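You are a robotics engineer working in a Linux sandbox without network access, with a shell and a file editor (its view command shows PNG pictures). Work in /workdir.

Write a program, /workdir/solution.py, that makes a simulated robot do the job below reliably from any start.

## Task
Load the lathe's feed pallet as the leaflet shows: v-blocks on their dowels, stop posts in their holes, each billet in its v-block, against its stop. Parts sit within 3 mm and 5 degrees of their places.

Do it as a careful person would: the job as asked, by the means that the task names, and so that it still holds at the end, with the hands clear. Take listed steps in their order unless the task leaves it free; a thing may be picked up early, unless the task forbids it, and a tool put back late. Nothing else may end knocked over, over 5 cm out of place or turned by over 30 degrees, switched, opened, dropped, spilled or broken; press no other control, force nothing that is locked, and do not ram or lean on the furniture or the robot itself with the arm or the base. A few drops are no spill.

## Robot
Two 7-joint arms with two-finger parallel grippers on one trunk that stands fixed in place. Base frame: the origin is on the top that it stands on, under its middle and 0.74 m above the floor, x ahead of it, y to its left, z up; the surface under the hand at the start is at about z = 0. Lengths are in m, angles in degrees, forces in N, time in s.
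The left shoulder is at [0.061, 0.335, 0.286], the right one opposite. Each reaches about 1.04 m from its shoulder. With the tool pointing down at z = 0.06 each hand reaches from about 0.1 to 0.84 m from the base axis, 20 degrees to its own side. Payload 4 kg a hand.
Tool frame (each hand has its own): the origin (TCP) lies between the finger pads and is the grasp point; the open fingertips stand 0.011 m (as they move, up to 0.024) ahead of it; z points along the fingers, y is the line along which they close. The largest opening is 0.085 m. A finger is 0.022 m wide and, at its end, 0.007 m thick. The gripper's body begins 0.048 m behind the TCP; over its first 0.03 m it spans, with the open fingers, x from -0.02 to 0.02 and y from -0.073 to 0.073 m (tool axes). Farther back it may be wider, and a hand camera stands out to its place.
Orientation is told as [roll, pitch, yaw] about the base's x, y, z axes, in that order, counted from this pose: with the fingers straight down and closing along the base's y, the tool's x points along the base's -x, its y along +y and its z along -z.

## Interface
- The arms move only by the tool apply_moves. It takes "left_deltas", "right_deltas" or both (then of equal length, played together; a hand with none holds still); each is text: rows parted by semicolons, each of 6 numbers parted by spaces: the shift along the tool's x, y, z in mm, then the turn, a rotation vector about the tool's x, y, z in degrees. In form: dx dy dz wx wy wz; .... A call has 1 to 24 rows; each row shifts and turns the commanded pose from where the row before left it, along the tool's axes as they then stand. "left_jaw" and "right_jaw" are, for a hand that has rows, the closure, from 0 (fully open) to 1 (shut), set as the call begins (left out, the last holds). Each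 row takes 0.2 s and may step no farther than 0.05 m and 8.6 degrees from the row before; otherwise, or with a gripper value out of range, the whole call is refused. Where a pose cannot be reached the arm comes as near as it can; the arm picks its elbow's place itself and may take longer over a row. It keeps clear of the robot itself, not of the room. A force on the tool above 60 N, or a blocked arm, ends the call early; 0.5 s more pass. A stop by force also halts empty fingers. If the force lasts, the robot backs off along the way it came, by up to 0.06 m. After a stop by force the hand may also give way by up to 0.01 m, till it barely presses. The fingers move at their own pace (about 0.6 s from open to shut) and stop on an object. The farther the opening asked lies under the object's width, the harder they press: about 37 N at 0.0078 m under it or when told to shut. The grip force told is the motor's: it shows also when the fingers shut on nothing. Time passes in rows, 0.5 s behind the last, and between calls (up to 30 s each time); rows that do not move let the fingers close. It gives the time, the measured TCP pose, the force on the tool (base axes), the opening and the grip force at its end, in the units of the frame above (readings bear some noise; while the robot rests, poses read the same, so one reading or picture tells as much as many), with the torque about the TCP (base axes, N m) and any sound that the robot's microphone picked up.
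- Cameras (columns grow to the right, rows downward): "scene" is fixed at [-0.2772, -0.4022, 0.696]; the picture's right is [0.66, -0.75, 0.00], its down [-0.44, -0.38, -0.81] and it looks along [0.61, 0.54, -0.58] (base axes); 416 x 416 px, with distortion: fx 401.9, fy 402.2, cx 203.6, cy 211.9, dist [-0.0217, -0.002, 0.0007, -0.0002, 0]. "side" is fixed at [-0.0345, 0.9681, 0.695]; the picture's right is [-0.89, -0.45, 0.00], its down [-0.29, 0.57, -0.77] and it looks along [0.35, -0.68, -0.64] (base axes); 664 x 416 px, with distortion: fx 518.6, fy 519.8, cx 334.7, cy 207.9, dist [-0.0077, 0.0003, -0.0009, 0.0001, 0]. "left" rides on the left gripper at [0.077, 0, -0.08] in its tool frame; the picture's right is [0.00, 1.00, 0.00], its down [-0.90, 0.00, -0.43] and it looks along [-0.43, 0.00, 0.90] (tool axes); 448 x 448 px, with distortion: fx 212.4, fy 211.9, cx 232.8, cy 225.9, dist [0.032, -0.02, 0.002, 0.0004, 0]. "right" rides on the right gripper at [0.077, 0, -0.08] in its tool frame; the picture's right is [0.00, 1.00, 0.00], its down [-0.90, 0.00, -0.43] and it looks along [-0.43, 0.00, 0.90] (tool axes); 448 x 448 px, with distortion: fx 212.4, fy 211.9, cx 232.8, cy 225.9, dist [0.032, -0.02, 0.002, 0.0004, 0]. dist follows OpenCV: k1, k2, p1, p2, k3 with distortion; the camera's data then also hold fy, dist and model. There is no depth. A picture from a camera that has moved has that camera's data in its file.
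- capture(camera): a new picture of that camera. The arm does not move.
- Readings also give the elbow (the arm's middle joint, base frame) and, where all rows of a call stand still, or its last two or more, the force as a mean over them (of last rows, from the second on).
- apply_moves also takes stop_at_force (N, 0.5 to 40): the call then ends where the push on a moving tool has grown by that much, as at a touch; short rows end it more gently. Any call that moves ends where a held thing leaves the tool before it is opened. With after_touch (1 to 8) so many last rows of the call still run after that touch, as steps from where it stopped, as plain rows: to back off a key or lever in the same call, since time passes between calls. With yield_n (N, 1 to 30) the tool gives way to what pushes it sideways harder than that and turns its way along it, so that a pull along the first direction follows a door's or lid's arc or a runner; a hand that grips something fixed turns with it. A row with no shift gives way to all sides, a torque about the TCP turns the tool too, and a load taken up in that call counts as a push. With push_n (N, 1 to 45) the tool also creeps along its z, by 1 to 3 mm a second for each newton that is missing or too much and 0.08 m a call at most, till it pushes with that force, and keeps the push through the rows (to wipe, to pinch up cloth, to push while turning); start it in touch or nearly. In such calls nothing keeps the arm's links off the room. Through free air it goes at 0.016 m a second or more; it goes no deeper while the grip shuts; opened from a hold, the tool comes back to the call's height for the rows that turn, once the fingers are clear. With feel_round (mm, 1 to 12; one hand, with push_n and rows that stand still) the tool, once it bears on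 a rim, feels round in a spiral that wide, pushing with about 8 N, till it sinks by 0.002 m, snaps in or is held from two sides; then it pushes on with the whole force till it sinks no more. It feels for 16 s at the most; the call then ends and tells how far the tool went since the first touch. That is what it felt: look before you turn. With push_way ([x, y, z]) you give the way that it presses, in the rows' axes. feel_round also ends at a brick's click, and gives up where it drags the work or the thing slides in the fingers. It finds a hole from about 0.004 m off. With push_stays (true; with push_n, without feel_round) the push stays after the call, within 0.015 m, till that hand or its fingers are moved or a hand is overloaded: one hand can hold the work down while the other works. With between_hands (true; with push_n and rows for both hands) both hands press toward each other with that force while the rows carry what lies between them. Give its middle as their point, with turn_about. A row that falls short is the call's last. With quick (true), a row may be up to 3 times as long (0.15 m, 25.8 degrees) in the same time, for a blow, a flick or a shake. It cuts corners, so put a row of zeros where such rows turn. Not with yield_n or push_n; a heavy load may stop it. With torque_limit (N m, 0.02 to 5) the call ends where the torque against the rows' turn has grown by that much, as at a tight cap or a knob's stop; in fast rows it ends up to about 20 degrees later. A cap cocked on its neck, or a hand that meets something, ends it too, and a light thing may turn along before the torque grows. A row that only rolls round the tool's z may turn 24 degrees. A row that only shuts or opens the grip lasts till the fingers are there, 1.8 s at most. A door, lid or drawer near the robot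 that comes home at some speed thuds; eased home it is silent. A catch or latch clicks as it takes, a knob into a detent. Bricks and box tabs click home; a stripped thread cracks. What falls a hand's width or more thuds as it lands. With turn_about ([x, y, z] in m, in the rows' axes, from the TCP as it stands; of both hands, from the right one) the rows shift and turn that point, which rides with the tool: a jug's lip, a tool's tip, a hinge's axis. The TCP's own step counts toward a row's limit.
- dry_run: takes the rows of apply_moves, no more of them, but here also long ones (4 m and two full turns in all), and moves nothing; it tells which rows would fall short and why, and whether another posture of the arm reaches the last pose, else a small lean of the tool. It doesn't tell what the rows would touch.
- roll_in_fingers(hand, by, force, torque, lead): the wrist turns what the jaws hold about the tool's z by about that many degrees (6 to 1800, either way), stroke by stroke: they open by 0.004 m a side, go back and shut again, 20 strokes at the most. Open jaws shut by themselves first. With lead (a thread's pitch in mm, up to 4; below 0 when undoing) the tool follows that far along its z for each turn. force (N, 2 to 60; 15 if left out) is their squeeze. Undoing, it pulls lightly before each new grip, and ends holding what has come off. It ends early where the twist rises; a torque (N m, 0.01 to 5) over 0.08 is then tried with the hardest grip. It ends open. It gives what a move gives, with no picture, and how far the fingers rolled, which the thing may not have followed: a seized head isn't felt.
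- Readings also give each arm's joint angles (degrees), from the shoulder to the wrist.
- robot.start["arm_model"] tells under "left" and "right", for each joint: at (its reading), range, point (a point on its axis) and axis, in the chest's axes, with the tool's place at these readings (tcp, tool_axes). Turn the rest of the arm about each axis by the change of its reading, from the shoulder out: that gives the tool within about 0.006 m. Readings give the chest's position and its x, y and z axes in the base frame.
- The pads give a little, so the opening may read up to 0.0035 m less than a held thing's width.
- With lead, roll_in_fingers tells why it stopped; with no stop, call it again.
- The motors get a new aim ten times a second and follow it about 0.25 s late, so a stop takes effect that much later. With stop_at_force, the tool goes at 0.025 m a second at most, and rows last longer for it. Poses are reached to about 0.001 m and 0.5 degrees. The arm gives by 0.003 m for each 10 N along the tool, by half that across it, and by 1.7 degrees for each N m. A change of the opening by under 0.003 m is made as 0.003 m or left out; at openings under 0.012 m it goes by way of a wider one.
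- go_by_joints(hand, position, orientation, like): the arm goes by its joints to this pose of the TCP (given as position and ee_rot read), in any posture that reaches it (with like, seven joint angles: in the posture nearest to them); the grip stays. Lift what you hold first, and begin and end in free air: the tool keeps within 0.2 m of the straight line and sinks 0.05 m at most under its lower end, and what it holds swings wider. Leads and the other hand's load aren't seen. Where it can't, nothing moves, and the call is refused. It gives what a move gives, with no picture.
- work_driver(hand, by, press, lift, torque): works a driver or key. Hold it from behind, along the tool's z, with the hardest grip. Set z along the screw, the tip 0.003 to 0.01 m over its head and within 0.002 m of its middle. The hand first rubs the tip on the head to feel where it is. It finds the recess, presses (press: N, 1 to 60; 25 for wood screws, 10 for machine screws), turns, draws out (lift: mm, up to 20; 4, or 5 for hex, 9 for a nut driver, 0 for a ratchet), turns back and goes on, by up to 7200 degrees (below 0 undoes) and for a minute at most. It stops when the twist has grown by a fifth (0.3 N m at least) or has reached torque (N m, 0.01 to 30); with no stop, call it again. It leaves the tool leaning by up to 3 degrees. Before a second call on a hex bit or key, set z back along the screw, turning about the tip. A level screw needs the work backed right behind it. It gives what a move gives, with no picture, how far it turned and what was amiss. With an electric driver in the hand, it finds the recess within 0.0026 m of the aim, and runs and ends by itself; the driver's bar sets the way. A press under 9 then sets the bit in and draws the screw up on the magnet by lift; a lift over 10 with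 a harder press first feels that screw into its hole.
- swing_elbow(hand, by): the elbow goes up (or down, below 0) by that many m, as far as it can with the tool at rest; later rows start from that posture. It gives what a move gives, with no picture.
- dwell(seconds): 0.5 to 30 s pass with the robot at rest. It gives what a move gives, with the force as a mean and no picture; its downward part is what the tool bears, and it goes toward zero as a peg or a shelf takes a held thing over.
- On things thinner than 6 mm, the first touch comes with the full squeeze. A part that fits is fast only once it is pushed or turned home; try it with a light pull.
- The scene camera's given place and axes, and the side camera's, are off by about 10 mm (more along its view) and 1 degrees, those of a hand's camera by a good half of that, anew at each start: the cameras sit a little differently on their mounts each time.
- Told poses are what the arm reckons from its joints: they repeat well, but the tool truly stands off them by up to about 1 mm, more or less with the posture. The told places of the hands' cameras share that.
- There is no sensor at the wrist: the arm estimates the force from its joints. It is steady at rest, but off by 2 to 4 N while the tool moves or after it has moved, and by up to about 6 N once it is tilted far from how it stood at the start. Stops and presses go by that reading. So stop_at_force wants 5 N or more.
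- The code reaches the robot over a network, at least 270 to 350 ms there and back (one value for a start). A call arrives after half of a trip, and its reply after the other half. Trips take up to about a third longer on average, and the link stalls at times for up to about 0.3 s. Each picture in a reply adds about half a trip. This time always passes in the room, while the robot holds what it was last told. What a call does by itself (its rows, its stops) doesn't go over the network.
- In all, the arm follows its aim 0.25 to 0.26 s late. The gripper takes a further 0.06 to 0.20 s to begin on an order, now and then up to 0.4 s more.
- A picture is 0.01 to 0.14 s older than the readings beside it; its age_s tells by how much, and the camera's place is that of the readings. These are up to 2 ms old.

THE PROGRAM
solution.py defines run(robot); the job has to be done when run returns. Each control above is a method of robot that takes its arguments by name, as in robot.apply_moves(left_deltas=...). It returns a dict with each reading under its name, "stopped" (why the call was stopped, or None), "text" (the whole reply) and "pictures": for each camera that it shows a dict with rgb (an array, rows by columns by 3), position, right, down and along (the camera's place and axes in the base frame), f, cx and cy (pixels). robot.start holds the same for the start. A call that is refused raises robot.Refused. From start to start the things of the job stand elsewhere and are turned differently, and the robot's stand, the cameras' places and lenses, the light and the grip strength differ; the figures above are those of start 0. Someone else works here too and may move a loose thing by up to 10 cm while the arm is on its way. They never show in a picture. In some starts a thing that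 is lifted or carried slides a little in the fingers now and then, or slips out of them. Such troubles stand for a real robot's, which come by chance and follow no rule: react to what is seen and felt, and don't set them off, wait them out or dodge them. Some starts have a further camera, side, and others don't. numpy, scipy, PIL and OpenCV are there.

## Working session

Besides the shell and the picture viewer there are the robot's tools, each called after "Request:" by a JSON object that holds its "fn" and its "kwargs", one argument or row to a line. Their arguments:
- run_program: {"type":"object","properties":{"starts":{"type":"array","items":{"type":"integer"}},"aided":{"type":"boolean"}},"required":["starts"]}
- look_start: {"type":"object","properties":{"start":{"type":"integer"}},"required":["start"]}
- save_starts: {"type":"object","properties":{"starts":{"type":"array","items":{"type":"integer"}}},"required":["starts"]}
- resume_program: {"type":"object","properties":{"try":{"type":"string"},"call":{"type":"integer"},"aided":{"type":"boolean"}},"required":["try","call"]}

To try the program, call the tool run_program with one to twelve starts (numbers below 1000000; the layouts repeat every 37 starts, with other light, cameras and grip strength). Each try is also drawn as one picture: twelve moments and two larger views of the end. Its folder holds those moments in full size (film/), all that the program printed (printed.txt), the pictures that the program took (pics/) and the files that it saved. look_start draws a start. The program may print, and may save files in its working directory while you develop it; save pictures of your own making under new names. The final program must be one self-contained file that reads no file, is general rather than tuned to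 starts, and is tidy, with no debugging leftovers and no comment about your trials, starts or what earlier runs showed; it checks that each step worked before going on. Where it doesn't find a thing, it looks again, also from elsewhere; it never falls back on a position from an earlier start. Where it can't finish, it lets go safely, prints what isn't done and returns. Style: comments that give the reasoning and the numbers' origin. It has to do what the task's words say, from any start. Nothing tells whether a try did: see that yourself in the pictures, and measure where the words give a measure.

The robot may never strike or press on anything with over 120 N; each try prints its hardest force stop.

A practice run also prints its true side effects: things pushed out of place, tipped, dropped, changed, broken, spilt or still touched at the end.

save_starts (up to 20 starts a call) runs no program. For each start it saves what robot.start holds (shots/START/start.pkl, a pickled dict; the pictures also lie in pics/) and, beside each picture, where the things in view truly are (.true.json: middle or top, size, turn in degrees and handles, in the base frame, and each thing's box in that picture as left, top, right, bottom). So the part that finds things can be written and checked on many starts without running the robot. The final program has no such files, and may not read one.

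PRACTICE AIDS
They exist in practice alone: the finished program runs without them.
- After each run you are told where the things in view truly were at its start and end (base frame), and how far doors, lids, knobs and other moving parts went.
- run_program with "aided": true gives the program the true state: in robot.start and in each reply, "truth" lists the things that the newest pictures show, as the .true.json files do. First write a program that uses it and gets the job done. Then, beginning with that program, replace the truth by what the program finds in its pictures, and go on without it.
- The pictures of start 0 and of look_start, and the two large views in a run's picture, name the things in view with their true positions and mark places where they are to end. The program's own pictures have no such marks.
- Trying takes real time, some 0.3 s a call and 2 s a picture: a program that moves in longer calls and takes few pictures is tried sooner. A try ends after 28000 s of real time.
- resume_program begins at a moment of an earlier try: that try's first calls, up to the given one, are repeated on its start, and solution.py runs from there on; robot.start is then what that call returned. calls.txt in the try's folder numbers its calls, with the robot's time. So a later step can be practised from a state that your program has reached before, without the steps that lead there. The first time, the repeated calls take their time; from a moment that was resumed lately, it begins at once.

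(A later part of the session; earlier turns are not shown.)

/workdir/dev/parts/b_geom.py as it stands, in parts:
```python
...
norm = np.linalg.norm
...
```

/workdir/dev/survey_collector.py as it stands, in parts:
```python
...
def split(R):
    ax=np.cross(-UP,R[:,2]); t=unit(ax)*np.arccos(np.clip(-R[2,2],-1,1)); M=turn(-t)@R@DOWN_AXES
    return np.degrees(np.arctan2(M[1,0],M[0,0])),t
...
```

Request:
{"fn": "run_program", "kwargs": {
  "starts": [1000,1001,1002,1003,1004,1005,1006,1007,1008,1009,1010,1011]
}}

```text
start 1000: the program ran to its end; ended at 978 s after 473 calls; force stops 0; side effects: none; picture: runs/026_start1000/film.png
truly, at the start (base frame, m): pallet plate middle [0.27, 0.039, 0.015], turned -97.0 degrees; blue v-block middle [0.399, 0.331, 0.017], turned 104.0 degrees; stop post middle [0.465, 0.138, 0.038], turned -90.0 degrees; aluminium billet middle [0.38, -0.26, 0.034], turned -90.0 degrees; green v-block middle [0.25, 0.428, 0.013], turned -57.0 degrees; stop post middle [0.465, 0.094, 0.038], turned -90.0 degrees; copper billet middle [0.442, -0.26, 0.024], turned -90.0 degrees; red v-block middle [0.383, 0.506, 0.016], turned -148.0 degrees; stop post middle [0.465, 0.05, 0.038], turned -90.0 degrees; nylon billet middle [0.173, -0.315, 0.02], turned 118.0 degrees; yellow v-block middle [0.176, 0.339, 0.014], turned 76.0 degrees; stop post middle [0.465, 0.006, 0.038], turned -90.0 degrees; steel billet middle [0.464, -0.128, 0.016], turned 130.0 degrees; white v-block middle [0.509, 0.215, 0.012], turned -83.0 degrees; stop post middle [0.465, -0.038, 0.038], turned -90.0 degrees; brass billet middle [0.318, -0.26, 0.022], turned -90.0 degrees
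truly, at the end (base frame, m): pallet plate middle [0.27, 0.039, 0.015], turned -97.0 degrees; blue v-block middle [0.286, 0.191, 0.036], turned 83.0 degrees; stop post middle [0.317, -0.119, 0.039], turned -130.0 degrees; aluminium billet middle [0.287, 0.191, 0.065], turned 173.0 degrees; green v-block middle [0.276, 0.115, 0.032], turned -97.0 degrees; copper billet middle [0.277, 0.115, 0.053], turned -7.0 degrees; nylon billet middle [0.268, 0.04, 0.061], turned 173.0 degrees; yellow v-block middle [0.258, -0.036, 0.033], turned 83.0 degrees; steel billet middle [0.259, -0.036, 0.056], turned 173.0 degrees; white v-block middle [0.249, -0.111, 0.031], turned 83.0 degrees; brass billet middle [0.249, -0.111, 0.051], turned 173.0 degrees
Trouble: the right hand was stopped in row 1 (right hand): the held thing left the tool; the commanded pose is now the measured one.
Trouble: the left hand was stopped in row 4 (left hand): the held thing left the tool; the commanded pose is now the measured one.
The pallet is loaded.

start 1001: the program ran to its end; ended at 898 s after 450 calls; force stops 0; side effects: none; picture: runs/026_start1001/film.png
truly, at the start (base frame, m): pallet plate middle [0.251, 0.134, 0.015], turned -82.0 degrees; blue v-block middle [0.422, 0.42, 0.017], turned -164.0 degrees; stop post middle [0.415, 0.238, 0.038], turned -90.0 degrees; aluminium billet middle [0.33, -0.16, 0.034], turned -90.0 degrees; green v-block middle [0.195, 0.527, 0.013], turned 27.0 degrees; stop post middle [0.415, 0.194, 0.038], turned -90.0 degrees; copper billet middle [0.392, -0.16, 0.024], turned -90.0 degrees; red v-block middle [0.346, 0.634, 0.016], turned 73.0 degrees; stop post middle [0.415, 0.15, 0.038], turned -90.0 degrees; nylon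 billet middle [0.206, -0.16, 0.031], turned -90.0 degrees; yellow v-block middle [0.304, 0.405, 0.014], turned 15.0 degrees; stop post middle [0.415, 0.106, 0.038], turned -90.0 degrees; steel billet middle [0.399, -0.037, 0.016], turned -99.0 degrees; white v-block middle [0.44, 0.319, 0.012], turned -53.0 degrees; stop post middle [0.415, 0.062, 0.038], turned -90.0 degrees; brass billet middle [0.268, -0.16, 0.022], turned -90.0 degrees
truly, at the end (base frame, m): pallet plate middle [0.251, 0.134, 0.015], turned -82.0 degrees; blue v-block middle [0.226, 0.285, 0.036], turned -82.0 degrees; stop post middle [0.337, -0.007, 0.039], turned -112.0 degrees; aluminium billet middle [0.228, 0.285, 0.065], turned -172.0 degrees; green v-block middle [0.237, 0.21, 0.032], turned -82.0 degrees; stop post middle [0.306, 0.066, 0.039], turned -81.0 degrees; copper billet middle [0.238, 0.21, 0.053], turned -172.0 degrees; red v-block middle [0.248, 0.134, 0.035], turned 98.0 degrees; stop post middle [0.315, 0.144, 0.039], turned -112.0 degrees; nylon billet middle [0.248, 0.134, 0.061], turned -172.0 degrees; yellow v-block middle [0.259, 0.059, 0.033], turned 98.0 degrees; stop post middle [0.285, 0.216, 0.039], turned -171.0 degrees; steel billet middle [0.259, 0.059, 0.056], turned -172.0 degrees; white v-block middle [0.269, -0.017, 0.031], turned -82.0 degrees; stop post middle [0.295, 0.294, 0.039], turned -112.0 degrees; brass billet middle [0.27, -0.017, 0.051], turned -172.0 degrees
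Trouble: lifting the copper billet, the hand was stopped in row 7 (right hand): the held thing left the tool; the commanded pose is now the measured one.
The pallet is loaded.

start 1002: the program ran to its end; ended at 823 s after 404 calls; force stops 0; side effects: none; picture: runs/026_start1002/film.png
truly, at the start (base frame, m): pallet plate middle [0.273, 0.218, 0.015], turned 87.0 degrees; blue v-block middle [0.45, 0.497, 0.017], turned -128.0 degrees; stop post middle [0.465, 0.288, 0.038], turned -90.0 degrees; aluminium billet middle [0.38, -0.11, 0.034], turned -90.0 degrees; green v-block middle [0.309, 0.579, 0.013], turned 20.0 degrees; stop post middle [0.465, 0.244, 0.038], turned -90.0 degrees; copper billet middle [0.442, -0.11, 0.024], turned -90.0 degrees; red v-block middle [0.621, 0.546, 0.016], turned -48.0 degrees; stop post middle [0.465, 0.2, 0.038], turned -90.0 degrees; nylon billet middle [0.243, -0.208, 0.02], turned -93.0 degrees; yellow v-block middle [0.291, 0.487, 0.014], turned -95.0 degrees; stop post middle [0.465, 0.156, 0.038], turned -90.0 degrees; steel billet middle [0.526, 0.013, 0.016], turned 23.0 degrees; white v-block middle [0.45, 0.361, 0.012], turned -114.0 degrees; stop post middle [0.465, 0.112, 0.038], turned -90.0 degrees; brass billet middle [0.318, -0.11, 0.022], turned -90.0 degrees
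truly, at the end (base frame, m): pallet plate middle [0.273, 0.218, 0.015], turned 87.0 degrees; blue v-block middle [0.268, 0.067, 0.036], turned -93.0 degrees; stop post middle [0.215, 0.373, 0.039], turned -93.0 degrees; aluminium billet middle [0.268, 0.067, 0.065], turned -3.0 degrees; green v-block middle [0.272, 0.142, 0.032], turned -93.0 degrees; stop post middle [0.231, 0.297, 0.039], turned -3.0 degrees; copper billet middle [0.272, 0.142, 0.053], turned -3.0 degrees; red v-block middle [0.276, 0.218, 0.035], turned -93.0 degrees; stop post middle [0.207, 0.221, 0.039], turned 57.0 degrees; nylon billet middle [0.275, 0.218, 0.061], turned -3.0 degrees; yellow v-block middle [0.28, 0.294, 0.033], turned -93.0 degrees; stop post middle [0.224, 0.144, 0.039], turned -3.0 degrees; steel billet middle [0.28, 0.293, 0.056], turned 177.0 degrees; white v-block middle [0.284, 0.37, 0.031], turned -93.0 degrees; stop post middle [0.2, 0.069, 0.039], turned 177.0 degrees; brass billet middle [0.284, 0.37, 0.051], turned -3.0 degrees
The pallet is loaded.

start 1003: the program ran to its end; ended at 848 s after 408 calls; force stops 0; side effects: none; picture: runs/026_start1003/film.png
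truly, at the start (base frame, m): pallet plate middle [0.277, 0.112, 0.015], turned 102.0 degrees; blue v-block middle [0.401, 0.385, 0.017], turned -72.0 degrees; stop post middle [0.465, 0.188, 0.038], turned -90.0 degrees; aluminium billet middle [0.38, -0.21, 0.034], turned -90.0 degrees; green v-block middle [0.384, 0.559, 0.013], turned -26.0 degrees; stop post middle [0.465, 0.144, 0.038], turned -90.0 degrees; copper billet middle [0.473, -0.108, 0.014], turned -14.0 degrees; red v-block middle [0.513, 0.468, 0.016], turned -71.0 degrees; stop post middle [0.465, 0.1, 0.038], turned -90.0 degrees; nylon billet middle [0.256, -0.21, 0.031], turned -90.0 degrees; yellow v-block middle [0.183, 0.387, 0.014], turned 177.0 degrees; stop post middle [0.465, 0.056, 0.038], turned -90.0 degrees; steel billet middle [0.664, -0.193, 0.016], turned -135.0 degrees; white v-block middle [0.491, 0.276, 0.012], turned 125.0 degrees; stop post middle [0.465, 0.012, 0.038], turned -90.0 degrees; brass billet middle [0.318, -0.21, 0.022], turned -90.0 degrees
truly, at the end (base frame, m): pallet plate middle [0.277, 0.112, 0.015], turned 102.0 degrees; blue v-block middle [0.311, -0.035, 0.036], turned 102.0 degrees; stop post middle [0.181, 0.248, 0.039], turned 43.0 degrees; aluminium billet middle [0.312, -0.035, 0.065], turned 12.0 degrees; green v-block middle [0.296, 0.039, 0.032], turned -78.0 degrees; stop post middle [0.216, 0.177, 0.039], turned 12.0 degrees; copper billet middle [0.295, 0.039, 0.053], turned -168.0 degrees; red v-block middle [0.28, 0.113, 0.035], turned -78.0 degrees; stop post middle [0.213, 0.099, 0.039], turned 162.0 degrees; nylon billet middle [0.279, 0.112, 0.061], turned -168.0 degrees; yellow v-block middle [0.264, 0.188, 0.033], turned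 102.0 degrees; stop post middle [0.248, 0.028, 0.039], turned 132.0 degrees; steel billet middle [0.263, 0.187, 0.056], turned 12.0 degrees; white v-block middle [0.249, 0.262, 0.031], turned 102.0 degrees; stop post middle [0.245, -0.05, 0.039], turned 72.0 degrees; brass billet middle [0.248, 0.262, 0.051], turned -168.0 degrees
The pallet is loaded.

start 1004: the program ran to its end; ended at 1164 s after 535 calls; force stops 0; side effects: none; picture: runs/026_start1004/film.png
truly, at the start (base frame, m): pallet plate middle [0.537, 0.153, 0.015], turned -95.0 degrees; blue v-block middle [0.827, -0.104, 0.017], turned 150.0 degrees; stop post middle [0.638, -0.115, 0.038], turned 180.0 degrees; aluminium billet middle [0.24, -0.03, 0.034], turned -180.0 degrees; green v-block middle [0.968, 0.094, 0.013], turned -102.0 degrees; stop post middle [0.594, -0.115, 0.038], turned 180.0 degrees; copper billet middle [0.376, -0.14, 0.014], turned 152.0 degrees; red v-block middle [0.889, -0.245, 0.016], turned -14.0 degrees; stop post middle [0.55, -0.115, 0.038], turned 180.0 degrees; nylon billet middle [0.187, 0.122, 0.02], turned 86.0 degrees; yellow v-block middle [0.713, 0.064, 0.014], turned 107.0 degrees; stop post middle [0.506, -0.115, 0.038], turned 180.0 degrees; steel billet middle [0.143, -0.153, 0.016], turned 159.0 degrees; white v-block middle [0.726, -0.05, 0.012], turned -34.0 degrees; stop post middle [0.462, -0.115, 0.038], turned -180.0 degrees; brass billet middle [0.176, 0.029, 0.019], turned -175.0 degrees
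truly, at the end (base frame, m): pallet plate middle [0.537, 0.153, 0.015], turned -95.0 degrees; blue v-block middle [0.546, 0.305, 0.036], turned 86.0 degrees; stop post middle [0.59, -0.003, 0.039], turned 175.0 degrees; aluminium billet middle [0.547, 0.305, 0.065], turned -4.0 degrees; green v-block middle [0.54, 0.229, 0.032], turned -95.0 degrees; stop post middle [0.576, 0.074, 0.039], turned 175.0 degrees; copper billet middle [0.541, 0.229, 0.053], turned 175.0 degrees; red v-block middle [0.534, 0.154, 0.035], turned 85.0 degrees; stop post middle [0.602, 0.148, 0.039], turned 175.0 degrees; nylon billet middle [0.535, 0.154, 0.061], turned 175.0 degrees; yellow v-block middle [0.528, 0.078, 0.033], turned -95.0 degrees; stop post middle [0.589, 0.225, 0.039], turned 176.0 degrees; steel billet middle [0.528, 0.078, 0.056], turned 175.0 degrees; white v-block middle [0.522, 0.002, 0.031], turned -95.0 degrees; stop post middle [0.615, 0.299, 0.039], turned 176.0 degrees; brass billet middle [0.522, 0.002, 0.051], turned 175.0 degrees
Trouble: no clear way for the right hand.
The pallet is loaded.

start 1005: the program ran to its end; ended at 770 s after 398 calls; force stops 0; side effects: none; picture: runs/026_start1005/film.png
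truly, at the start (base frame, m): pallet plate middle [0.278, 0.111, 0.015], turned -82.0 degrees; blue v-block middle [0.441, 0.397, 0.017], turned -97.0 degrees; stop post middle [0.465, 0.188, 0.038], turned -90.0 degrees; aluminium billet middle [0.38, -0.21, 0.034], turned -90.0 degrees; green v-block middle [0.224, 0.517, 0.013], turned -54.0 degrees; stop post middle [0.465, 0.144, 0.038], turned -90.0 degrees; copper billet middle [0.481, -0.081, 0.014], turned -85.0 degrees; red v-block middle [0.463, 0.523, 0.016], turned 62.0 degrees; stop post middle [0.465, 0.1, 0.038], turned -90.0 degrees; nylon billet middle [0.256, -0.21, 0.031], turned -90.0 degrees; yellow v-block middle [0.2, 0.393, 0.014], turned 82.0 degrees; stop post middle [0.465, 0.056, 0.038], turned -90.0 degrees; steel billet middle [0.632, -0.172, 0.016], turned -164.0 degrees; white v-block middle [0.464, 0.285, 0.012], turned 37.0 degrees; stop post middle [0.465, 0.012, 0.038], turned -90.0 degrees; brass billet middle [0.318, -0.21, 0.022], turned -90.0 degrees
truly, at the end (base frame, m): pallet plate middle [0.278, 0.111, 0.015], turned -82.0 degrees; blue v-block middle [0.253, 0.262, 0.036], turned -81.0 degrees; stop post middle [0.366, -0.029, 0.039], turned -141.0 degrees; aluminium billet middle [0.253, 0.262, 0.065], turned -171.0 degrees; green v-block middle [0.264, 0.186, 0.032], turned -82.0 degrees; stop post middle [0.335, 0.043, 0.039], turned -171.0 degrees; copper billet middle [0.265, 0.186, 0.053], turned -172.0 degrees; red v-block middle [0.276, 0.111, 0.035], turned 99.0 degrees; stop post middle [0.343, 0.121, 0.039], turned -51.0 degrees; nylon billet middle [0.276, 0.111, 0.061], turned 9.0 degrees; yellow v-block middle [0.287, 0.036, 0.033], turned 98.0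 degrees; stop post middle [0.312, 0.194, 0.039], turned -111.0 degrees; steel billet middle [0.287, 0.036, 0.056], turned -172.0 degrees; white v-block middle [0.298, -0.039, 0.031], turned -82.0 degrees; stop post middle [0.32, 0.272, 0.039], turned -112.0 degrees; brass billet middle [0.297, -0.039, 0.051], turned -172.0 degrees
The pallet is loaded.

start 1006: the program ran to its end; ended at 745 s after 383 calls; force stops 0; side effects: none; picture: runs/026_start1006/film.png
truly, at the start (base frame, m): pallet plate middle [0.267, 0.181, 0.015], turned -111.0 degrees; blue v-block middle [0.468, 0.498, 0.017], turned -92.0 degrees; stop post middle [0.465, 0.288, 0.038], turned -90.0 degrees; aluminium billet middle [0.38, -0.11, 0.034], turned -90.0 degrees; green v-block middle [0.356, 0.466, 0.013], turned 172.0 degrees; stop post middle [0.465, 0.244, 0.038], turned -90.0 degrees; copper billet middle [0.442, -0.11, 0.024], turned -90.0 degrees; red v-block middle [0.541, 0.603, 0.016], turned -24.0 degrees; stop post middle [0.465, 0.2, 0.038], turned -90.0 degrees; nylon billet middle [0.159, -0.097, 0.02], turned -28.0 degrees; yellow v-block middle [0.213, 0.459, 0.014], turned -94.0 degrees; stop post middle [0.465, 0.156, 0.038], turned -90.0 degrees; steel billet middle [0.516, 0.022, 0.016], turned -48.0 degrees; white v-block middle [0.476, 0.382, 0.012], turned -143.0 degrees; stop post middle [0.465, 0.112, 0.038], turned -90.0 degrees; brass billet middle [0.318, -0.11, 0.022], turned -90.0 degrees
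truly, at the end (base frame, m): pallet plate middle [0.267, 0.181, 0.015], turned -111.0 degrees; blue v-block middle [0.319, 0.324, 0.036], turned -112.0 degrees; stop post middle [0.273, 0.015, 0.039], turned -142.0 degrees; aluminium billet middle [0.32, 0.324, 0.065], turned -22.0 degrees; green v-block middle [0.292, 0.252, 0.032], turned 69.0 degrees; stop post middle [0.282, 0.093, 0.039], turned 129.0 degrees; copper billet middle [0.292, 0.252, 0.053], turned 159.0 degrees; red v-block middle [0.264, 0.182, 0.035], turned -111.0 degrees; stop post middle [0.328, 0.157, 0.039], turned -52.0 degrees; nylon billet middle [0.265, 0.182, 0.061], turned -21.0 degrees; yellow v-block middle [0.236, 0.111, 0.033], turned -111.0 degrees; stop post middle [0.337, 0.235, 0.039], turned 9.0 degrees; steel billet middle [0.237, 0.111, 0.056], turned 159.0 degrees; white v-block middle [0.208, 0.041, 0.031], turned -111.0 degrees; stop post middle [0.383, 0.299, 0.039], turned 159.0 degrees; brass billet middle [0.209, 0.04, 0.051], turned 159.0 degrees
The pallet is loaded.

start 1007: the program ran to its end; ended at 874 s after 417 calls; force stops 0; side effects: none; picture: runs/026_start1007/film.png
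truly, at the start (base frame, m): pallet plate middle [0.248, -0.018, 0.015], turned 71.0 degrees; blue v-block middle [0.557, 0.279, 0.017], turned 52.0 degrees; stop post middle [0.465, 0.088, 0.038], turned -90.0 degrees; aluminium billet middle [0.38, -0.31, 0.034], turned -90.0 degrees; green v-block middle [0.451, 0.355, 0.013], turned -71.0 degrees; stop post middle [0.465, 0.044, 0.038], turned -90.0 degrees; copper billet middle [0.442, -0.31, 0.024], turned -90.0 degrees; red v-block middle [0.625, 0.388, 0.016], turned 162.0 degrees; stop post middle [0.465, 0.0, 0.038], turned -90.0 degrees; nylon billet middle [0.256, -0.31, 0.031], turned -90.0 degrees; yellow v-block middle [0.332, 0.315, 0.014], turned 50.0 degrees; stop post middle [0.465, -0.044, 0.038], turned -90.0 degrees; steel billet middle [0.504, -0.176, 0.016], turned 93.0 degrees; white v-block middle [0.441, 0.223, 0.012], turned 1.0 degrees; stop post middle [0.465, -0.088, 0.038], turned -90.0 degrees; brass billet middle [0.318, -0.31, 0.022], turned -90.0 degrees
truly, at the end (base frame, m): pallet plate middle [0.248, -0.018, 0.015], turned 71.0 degrees; blue v-block middle [0.2, -0.162, 0.036], turned 71.0 degrees; stop post middle [0.236, 0.147, 0.039], turned -19.0 degrees; aluminium billet middle [0.2, -0.162, 0.065], turned -19.0 degrees; green v-block middle [0.225, -0.09, 0.032], turned -110.0 degrees; stop post middle [0.23, 0.069, 0.039], turned -19.0 degrees; copper billet middle [0.225, -0.09, 0.053], turned 160.0 degrees; red v-block middle [0.25, -0.019, 0.035], turned -109.0 degrees; stop post middle [0.186, 0.004, 0.039], turned 40.0 degrees; nylon billet middle [0.25, -0.019, 0.061], turned -19.0 degrees; yellow v-block middle [0.276, 0.053, 0.033], turned 71.0 degrees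; stop post middle [0.179, -0.074, 0.039], turned -19.0 degrees; steel billet middle [0.275, 0.053, 0.056], turned 161.0 degrees; white v-block middle [0.3, 0.125, 0.031], turned 71.0 degrees; stop post middle [0.136, -0.14, 0.039], turned -14.0 degrees; brass billet middle [0.3, 0.125, 0.051], turned -19.0 degrees
Trouble: lifting the stop post 1, the hand was stopped in row 7 (left hand): the held thing left the tool; the commanded pose is now the measured one.
The pallet is loaded.

start 1008: the program ran to its end; ended at 854 s after 414 calls; force stops 0; side effects: none; picture: runs/026_start1008/film.png
truly, at the start (base frame, m): pallet plate middle [0.269, 0.114, 0.015], turned -86.0 degrees; blue v-block middle [0.495, 0.396, 0.017], turned -107.0 degrees; stop post middle [0.415, 0.188, 0.038], turned -90.0 degrees; aluminium billet middle [0.33, -0.21, 0.034], turned -90.0 degrees; green v-block middle [0.147, 0.536, 0.013], turned 92.0 degrees; stop post middle [0.415, 0.144, 0.038], turned -90.0 degrees; copper billet middle [0.44, -0.112, 0.014], turned 69.0 degrees; red v-block middle [0.402, 0.563, 0.016], turned 47.0 degrees; stop post middle [0.415, 0.1, 0.038], turned -90.0 degrees; nylon billet middle [0.122, -0.126, 0.02], turned 105.0 degrees; yellow v-block middle [0.327, 0.402, 0.014], turned -42.0 degrees; stop post middle [0.415, 0.056, 0.038], turned -90.0 degrees; steel billet middle [0.454, -0.21, 0.027], turned -90.0 degrees; white v-block middle [0.429, 0.295, 0.012], turned -86.0 degrees; stop post middle [0.415, 0.012, 0.038], turned -90.0 degrees; brass billet middle [0.268, -0.21, 0.022], turned -90.0 degrees
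truly, at the end (base frame, m): pallet plate middle [0.269, 0.114, 0.015], turned -86.0 degrees; blue v-block middle [0.256, 0.266, 0.036], turned 94.0 degrees; stop post middle [0.345, -0.034, 0.039], turned -176.0 degrees; aluminium billet middle [0.257, 0.266, 0.065], turned -176.0 degrees; green v-block middle [0.261, 0.19, 0.032], turned 93.0 degrees; stop post middle [0.32, 0.041, 0.039], turned -176.0 degrees; copper billet middle [0.262, 0.19, 0.053], turned 3.0 degrees; red v-block middle [0.265, 0.114, 0.035], turned 94.0 degrees; stop post middle [0.334, 0.118, 0.039], turned 63.0 degrees; nylon billet middle [0.266, 0.114, 0.061], turned -176.0 degrees; yellow v-block middle [0.271, 0.038, 0.033], turned -87.0 degrees; stop post middle [0.31, 0.193, 0.039], turned -116.0 degrees; steel billet middle [0.272, 0.038, 0.056], turned -177.0 degrees; white v-block middle [0.276, -0.038, 0.031], turned -86.0 degrees; stop post middle [0.324, 0.27, 0.039], turned -116.0 degrees; brass billet middle [0.277, -0.038, 0.051], turned 4.0 degrees
Trouble: held as it is, the blue v-block cannot be set down there.
The pallet is loaded.

start 1009: the program ran to its end; ended at 775 s after 397 calls; force stops 0; side effects: none; picture: runs/026_start1009/film.png
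truly, at the start (base frame, m): pallet plate middle [0.248, 0.078, 0.015], turned -96.0 degrees; blue v-block middle [0.399, 0.413, 0.017], turned -95.0 degrees; stop post middle [0.415, 0.188, 0.038], turned -90.0 degrees; aluminium billet middle [0.33, -0.21, 0.034], turned -90.0 degrees; green v-block middle [0.185, 0.519, 0.013], turned -142.0 degrees; stop post middle [0.415, 0.144, 0.038], turned -90.0 degrees; copper billet middle [0.453, -0.098, 0.014], turned -42.0 degrees; red v-block middle [0.489, 0.509, 0.016], turned -96.0 degrees; stop post middle [0.415, 0.1, 0.038], turned -90.0 degrees; nylon billet middle [0.052, -0.217, 0.02], turned -84.0 degrees; yellow v-block middle [0.245, 0.34, 0.014], turned -49.0 degrees; stop post middle [0.415, 0.056, 0.038], turned -90.0 degrees; steel billet middle [0.513, -0.217, 0.021], turned 22.0 degrees; white v-block middle [0.416, 0.278, 0.012], turned -74.0 degrees; stop post middle [0.415, 0.012, 0.038], turned -90.0 degrees; brass billet middle [0.268, -0.21, 0.022], turned -90.0 degrees
truly, at the end (base frame, m): pallet plate middle [0.248, 0.078, 0.015], turned -96.0 degrees; blue v-block middle [0.261, 0.23, 0.036], turned -96.0 degrees; stop post middle [0.297, -0.08, 0.039], turned 24.0 degrees; aluminium billet middle [0.262, 0.23, 0.065], turned 174.0 degrees; green v-block middle [0.253, 0.154, 0.032], turned 84.0 degrees; stop post middle [0.286, -0.002, 0.039], turned -96.0 degrees; copper billet middle [0.253, 0.154, 0.053], turned -6.0 degrees; red v-block middle [0.245, 0.079, 0.035], turned -96.0 degrees; stop post middle [0.313, 0.072, 0.039], turned -96.0 degrees; nylon billet middle [0.245, 0.079, 0.061], turned 174.0 degrees; yellow v-block middle [0.237, 0.003, 0.033], turned 84.0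 degrees; stop post middle [0.302, 0.149, 0.039], turned -96.0 degrees; steel billet middle [0.238, 0.003, 0.056], turned 174.0 degrees; white v-block middle [0.229, -0.073, 0.031], turned 84.0 degrees; stop post middle [0.33, 0.222, 0.039], turned -155.0 degrees; brass billet middle [0.23, -0.073, 0.051], turned 174.0 degrees
The pallet is loaded.

start 1010: the program ran to its end; ended at 924 s after 482 calls; force stops 0; side effects: none; picture: runs/026_start1010/film.png
truly, at the start (base frame, m): pallet plate middle [0.295, 0.198, 0.015], turned -91.0 degrees; blue v-block middle [0.449, 0.486, 0.017], turned -79.0 degrees; stop post middle [0.465, 0.288, 0.038], turned -90.0 degrees; aluminium billet middle [0.404, -0.202, 0.023], turned 175.0 degrees; green v-block middle [0.276, 0.686, 0.013], turned 76.0 degrees; stop post middle [0.465, 0.244, 0.038], turned -90.0 degrees; copper billet middle [0.442, -0.11, 0.024], turned -90.0 degrees; red v-block middle [0.51, 0.64, 0.016], turned -155.0 degrees; stop post middle [0.465, 0.2, 0.038], turned -90.0 degrees; nylon billet middle [0.199, -0.153, 0.02], turned -74.0 degrees; yellow v-block middle [0.246, 0.488, 0.014], turned -80.0 degrees; stop post middle [0.465, 0.156, 0.038], turned -90.0 degrees; steel billet middle [0.445, -0.001, 0.016], turned -125.0 degrees; white v-block middle [0.43, 0.391, 0.012], turned 8.0 degrees; stop post middle [0.465, 0.112, 0.038], turned -90.0 degrees; brass billet middle [0.318, -0.11, 0.022], turned -90.0 degrees
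truly, at the end (base frame, m): pallet plate middle [0.295, 0.198, 0.015], turned -91.0 degrees; blue v-block middle [0.294, 0.35, 0.036], turned -90.0 degrees; stop post middle [0.358, 0.045, 0.039], turned 179.0 degrees; aluminium billet middle [0.295, 0.35, 0.065], turned 0.0 degrees; green v-block middle [0.293, 0.274, 0.032], turned 89.0 degrees; stop post middle [0.339, 0.121, 0.039], turned -91.0 degrees; copper billet middle [0.293, 0.274, 0.053], turned 179.0 degrees; red v-block middle [0.292, 0.198, 0.035], turned -91.0 degrees; stop post middle [0.361, 0.197, 0.039], turned -91.0 degrees; nylon billet middle [0.293, 0.198, 0.061], turned -1.0 degrees; yellow v-block middle [0.291, 0.122, 0.033], turned -90.0 degrees; stop post middle [0.342, 0.273, 0.039], turned -61.0 degrees; steel billet middle [0.291, 0.122, 0.055], turned 0.0 degrees; white v-block middle [0.29, 0.046, 0.031], turned 89.0 degrees; stop post middle [0.363, 0.349, 0.039], turned -150.0 degrees; brass billet middle [0.29, 0.046, 0.051], turned 179.0 degrees
The pallet is loaded.

start 1011: the program ran to its end; ended at 904 s after 444 calls; force stops 0; side effects: none; picture: runs/026_start1011/film.png
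truly, at the start (base frame, m): pallet plate middle [0.293, 0.124, 0.015], turned -84.0 degrees; blue v-block middle [0.52, 0.38, 0.017], turned -87.0 degrees; stop post middle [0.465, 0.188, 0.038], turned -90.0 degrees; aluminium billet middle [0.38, -0.21, 0.034], turned -90.0 degrees; green v-block middle [0.364, 0.609, 0.013], turned -105.0 degrees; stop post middle [0.465, 0.144, 0.038], turned -90.0 degrees; copper billet middle [0.442, -0.21, 0.024], turned -90.0 degrees; red v-block middle [0.538, 0.458, 0.016], turned -73.0 degrees; stop post middle [0.465, 0.1, 0.038], turned -90.0 degrees; nylon billet middle [0.127, -0.11, 0.02], turned 37.0 degrees; yellow v-block middle [0.298, 0.451, 0.014], turned -84.0 degrees; stop post middle [0.465, 0.056, 0.038], turned -90.0 degrees; steel billet middle [0.471, -0.098, 0.016], turned -108.0 degrees; white v-block middle [0.456, 0.284, 0.012], turned 5.0 degrees; stop post middle [0.465, 0.012, 0.038], turned -90.0 degrees; brass billet middle [0.318, -0.21, 0.022], turned -90.0 degrees
truly, at the end (base frame, m): pallet plate middle [0.293, 0.124, 0.015], turned -84.0 degrees; blue v-block middle [0.274, 0.275, 0.036], turned -84.0 degrees; stop post middle [0.375, -0.02, 0.039], turned -114.0 degrees; aluminium billet middle [0.274, 0.275, 0.065], turned -174.0 degrees; green v-block middle [0.283, 0.199, 0.032], turned -84.0 degrees; stop post middle [0.348, 0.053, 0.039], turned -174.0 degrees; copper billet middle [0.283, 0.199, 0.053], turned 6.0 degrees; red v-block middle [0.291, 0.124, 0.035], turned -84.0 degrees; stop post middle [0.359, 0.131, 0.039], turned -84.0 degrees; nylon billet middle [0.291, 0.124, 0.061], turned -174.0 degrees; yellow v-block middle [0.299, 0.048, 0.033], turned -83.0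 degrees; stop post middle [0.331, 0.204, 0.039], turned -143.0 degrees; steel billet middle [0.3, 0.048, 0.056], turned -173.0 degrees; white v-block middle [0.307, -0.028, 0.031], turned -84.0 degrees; stop post middle [0.342, 0.282, 0.039], turned -68.0 degrees; brass billet middle [0.307, -0.028, 0.051], turned -174.0 degrees
Trouble: the left hand was stopped in row 18 (left hand): the held thing left the tool; the commanded pose is now the measured one.
Trouble: the left hand was stopped in row 1 (left hand): the held thing left the tool; the commanded pose is now the measured one.
The pallet is loaded.
```

View /workdir/runs/026_start1000/film.png

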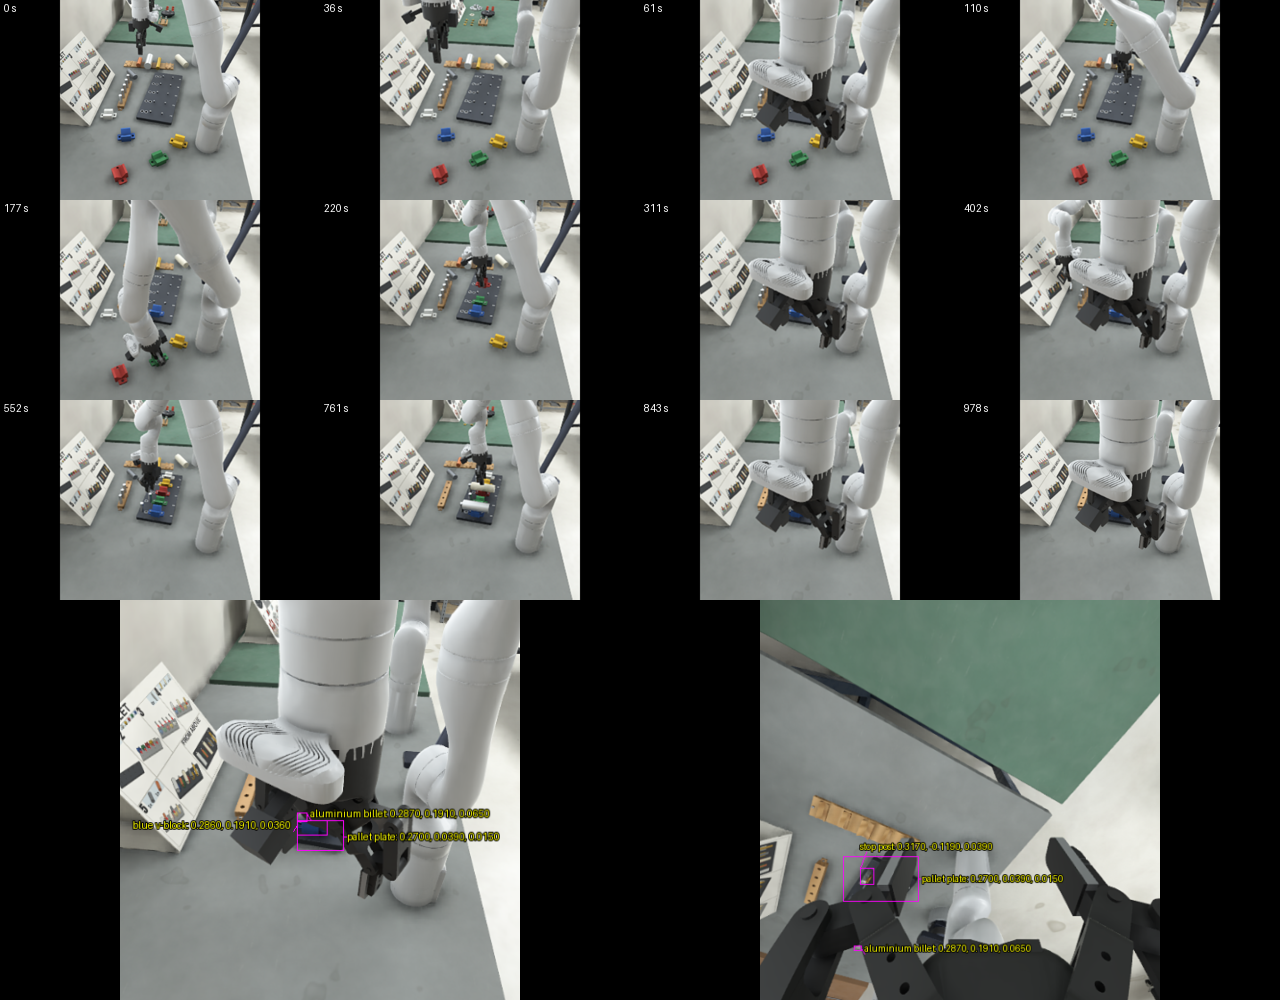

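```bash
cd /workdir && ls runs/026_start1000 runs/026_start1000/film; ls runs/026_start1000/pics | tail -5; cat > dev/check.py <<'EOF'
import numpy as np,sys
# per start: pallet x y yaw | 5 blocks x y | 5 billets x y (stations 1..5) | posts x y (any order), in mm
for line in sys.stdin:
    if not line.strip(): continue
    tag,rest=line.split(':'); P,B,L,S=[np.array(p.split(),float) for p in rest.split('|')]
    a=np.radians(P[2]); R=np.array([[np.cos(a),-np.sin(a)],[np.sin(a),np.cos(a)]])
    B,L,S=[(v.reshape(-1,2)-P[:2])@R for v in (B,L,S)]; xs=76.*np.arange(-2,3)
    # the told yaw is rounded to a degree: refine it within that
    hole=np.array([65.5,45.5,65.5,45.5,65.5]); S=S[S[:,0].argsort()]
    want=[np.c_[xs,np.full(5,-2.5)],np.c_[xs,hole-8-np.array([60,40,60,40,60])],np.c_[xs,hole]]
    best=min(([np.linalg.norm(v@np.array([[np.cos(d),-np.sin(d)],[np.sin(d),np.cos(d)]])-w,axis=1).max() for v,w in zip((B,L,S),want)] for d in np.radians(np.linspace(-.5,.5,11))),key=sum)
    print(tag,'worst mm: blocks %.1f billets %.1f posts %.1f'%tuple(best))
EOF
python3 dev/check.py <<'EOF'
1001: 251 134 -82|226 285 237 210 248 134 259 59 269 -17|228 285 238 210 248 134 259 59 270 -17|337 -7 306 66 315 144 285 216 295 294
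1002: 273 218 87|268 67 272 142 276 218 280 294 284 370|268 67 272 142 275 218 280 293 284 370|215 373 231 297 207 221 224 144 200 69
1003: 277 112 102|311 -35 296 39 280 113 264 188 249 262|312 -35 295 39 279 112 263 187 248 262|181 248 216 177 213 99 248 28 245 -50
1004: 537 153 -95|546 305 540 229 534 154 528 78 522 2|547 305 541 229 535 154 528 78 522 2|590 -3 576 74 602 148 589 225 615 299
1005: 278 111 -82|253 262 264 186 276 111 287 36 298 -39|253 262 265 186 276 111 287 36 297 -39|366 -29 335 43 343 121 312 194 320 272
1006: 267 181 -111|319 324 292 252 264 182 236 111 208 41|320 324 292 252 265 182 237 111 209 40|273 15 282 93 328 157 337 235 383 299
1007: 248 -18 71|200 -162 225 -90 250 -19 276 53 300 125|200 -162 225 -90 250 -19 275 53 300 125|236 147 230 69 186 4 179 -74 136 -140
1008: 269 114 -86|256 266 261 190 265 114 271 38 276 -38|257 266 262 190 266 114 272 38 277 -38|345 -34 320 41 334 118 310 193 324 270
1009: 248 78 -96|261 230 253 154 245 79 237 3 229 -73|262 230 253 154 245 79 238 3 230 -73|297 -80 286 -2 313 72 302 149 330 222
1010: 295 198 -91|294 350 293 274 292 198 291 122 290 46|295 350 293 274 293 198 291 122 290 46|358 45 339 121 361 197 342 273 363 349
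1011: 293 124 -84|274 275 283 199 291 124 299 48 307 -28|274 275 283 199 291 124 300 48 307 -28|375 -20 348 53 359 131 331 204 342 282
EOF
```

```text
runs/026_start1000:
calls.txt
film
film.png
pics
printed.txt
solution.py

runs/026_start1000/film:
00_0s.png
01_36s.png
02_61s.png
03_110s.png
04_177s.png
05_220s.png
06_311s.png
07_402s.png
08_552s.png
09_761s.png
10_843s.png
11_978s.png
519_right.png
521_right.json
521_right.png
523_right.json
523_right.png
1001 worst mm: blocks 1.4 billets 1.2 posts 1.1
1002 worst mm: blocks 1.0 billets 1.0 posts 0.9
1003 worst mm: blocks 1.4 billets 1.5 posts 1.0
1004 worst mm: blocks 0.9 billets 0.9 posts 0.8
1005 worst mm: blocks 1.0 billets 1.0 posts 1.3
1006 worst mm: blocks 1.4 billets 0.8 posts 0.8
1007 worst mm: blocks 0.7 billets 0.7 posts 1.2
1008 worst mm: blocks 1.5 billets 0.8 posts 0.9
1009 worst mm: blocks 0.9 billets 0.9 posts 1.0
1010 worst mm: blocks 0.6 billets 0.6 posts 0.6
1011 worst mm: blocks 1.0 billets 1.0 posts 1.4
```

```bash
cd /workdir && python3 - <<'EOF'
import glob,cv2,numpy as np
fs=sorted(glob.glob('runs/026_start1000/pics/*.png'),key=lambda f:int(f.split('/')[-1].split('_')[0]))[-4:]
ims=[cv2.resize(cv2.imread(f)[:400],None,fx=1.4,fy=1.4,interpolation=cv2.INTER_CUBIC) for f in fs]
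cv2.imwrite('dev/a.png',np.vstack([np.hstack(ims[:2]),np.hstack(ims[2:])]))
EOF
```

```text
(no output)
```

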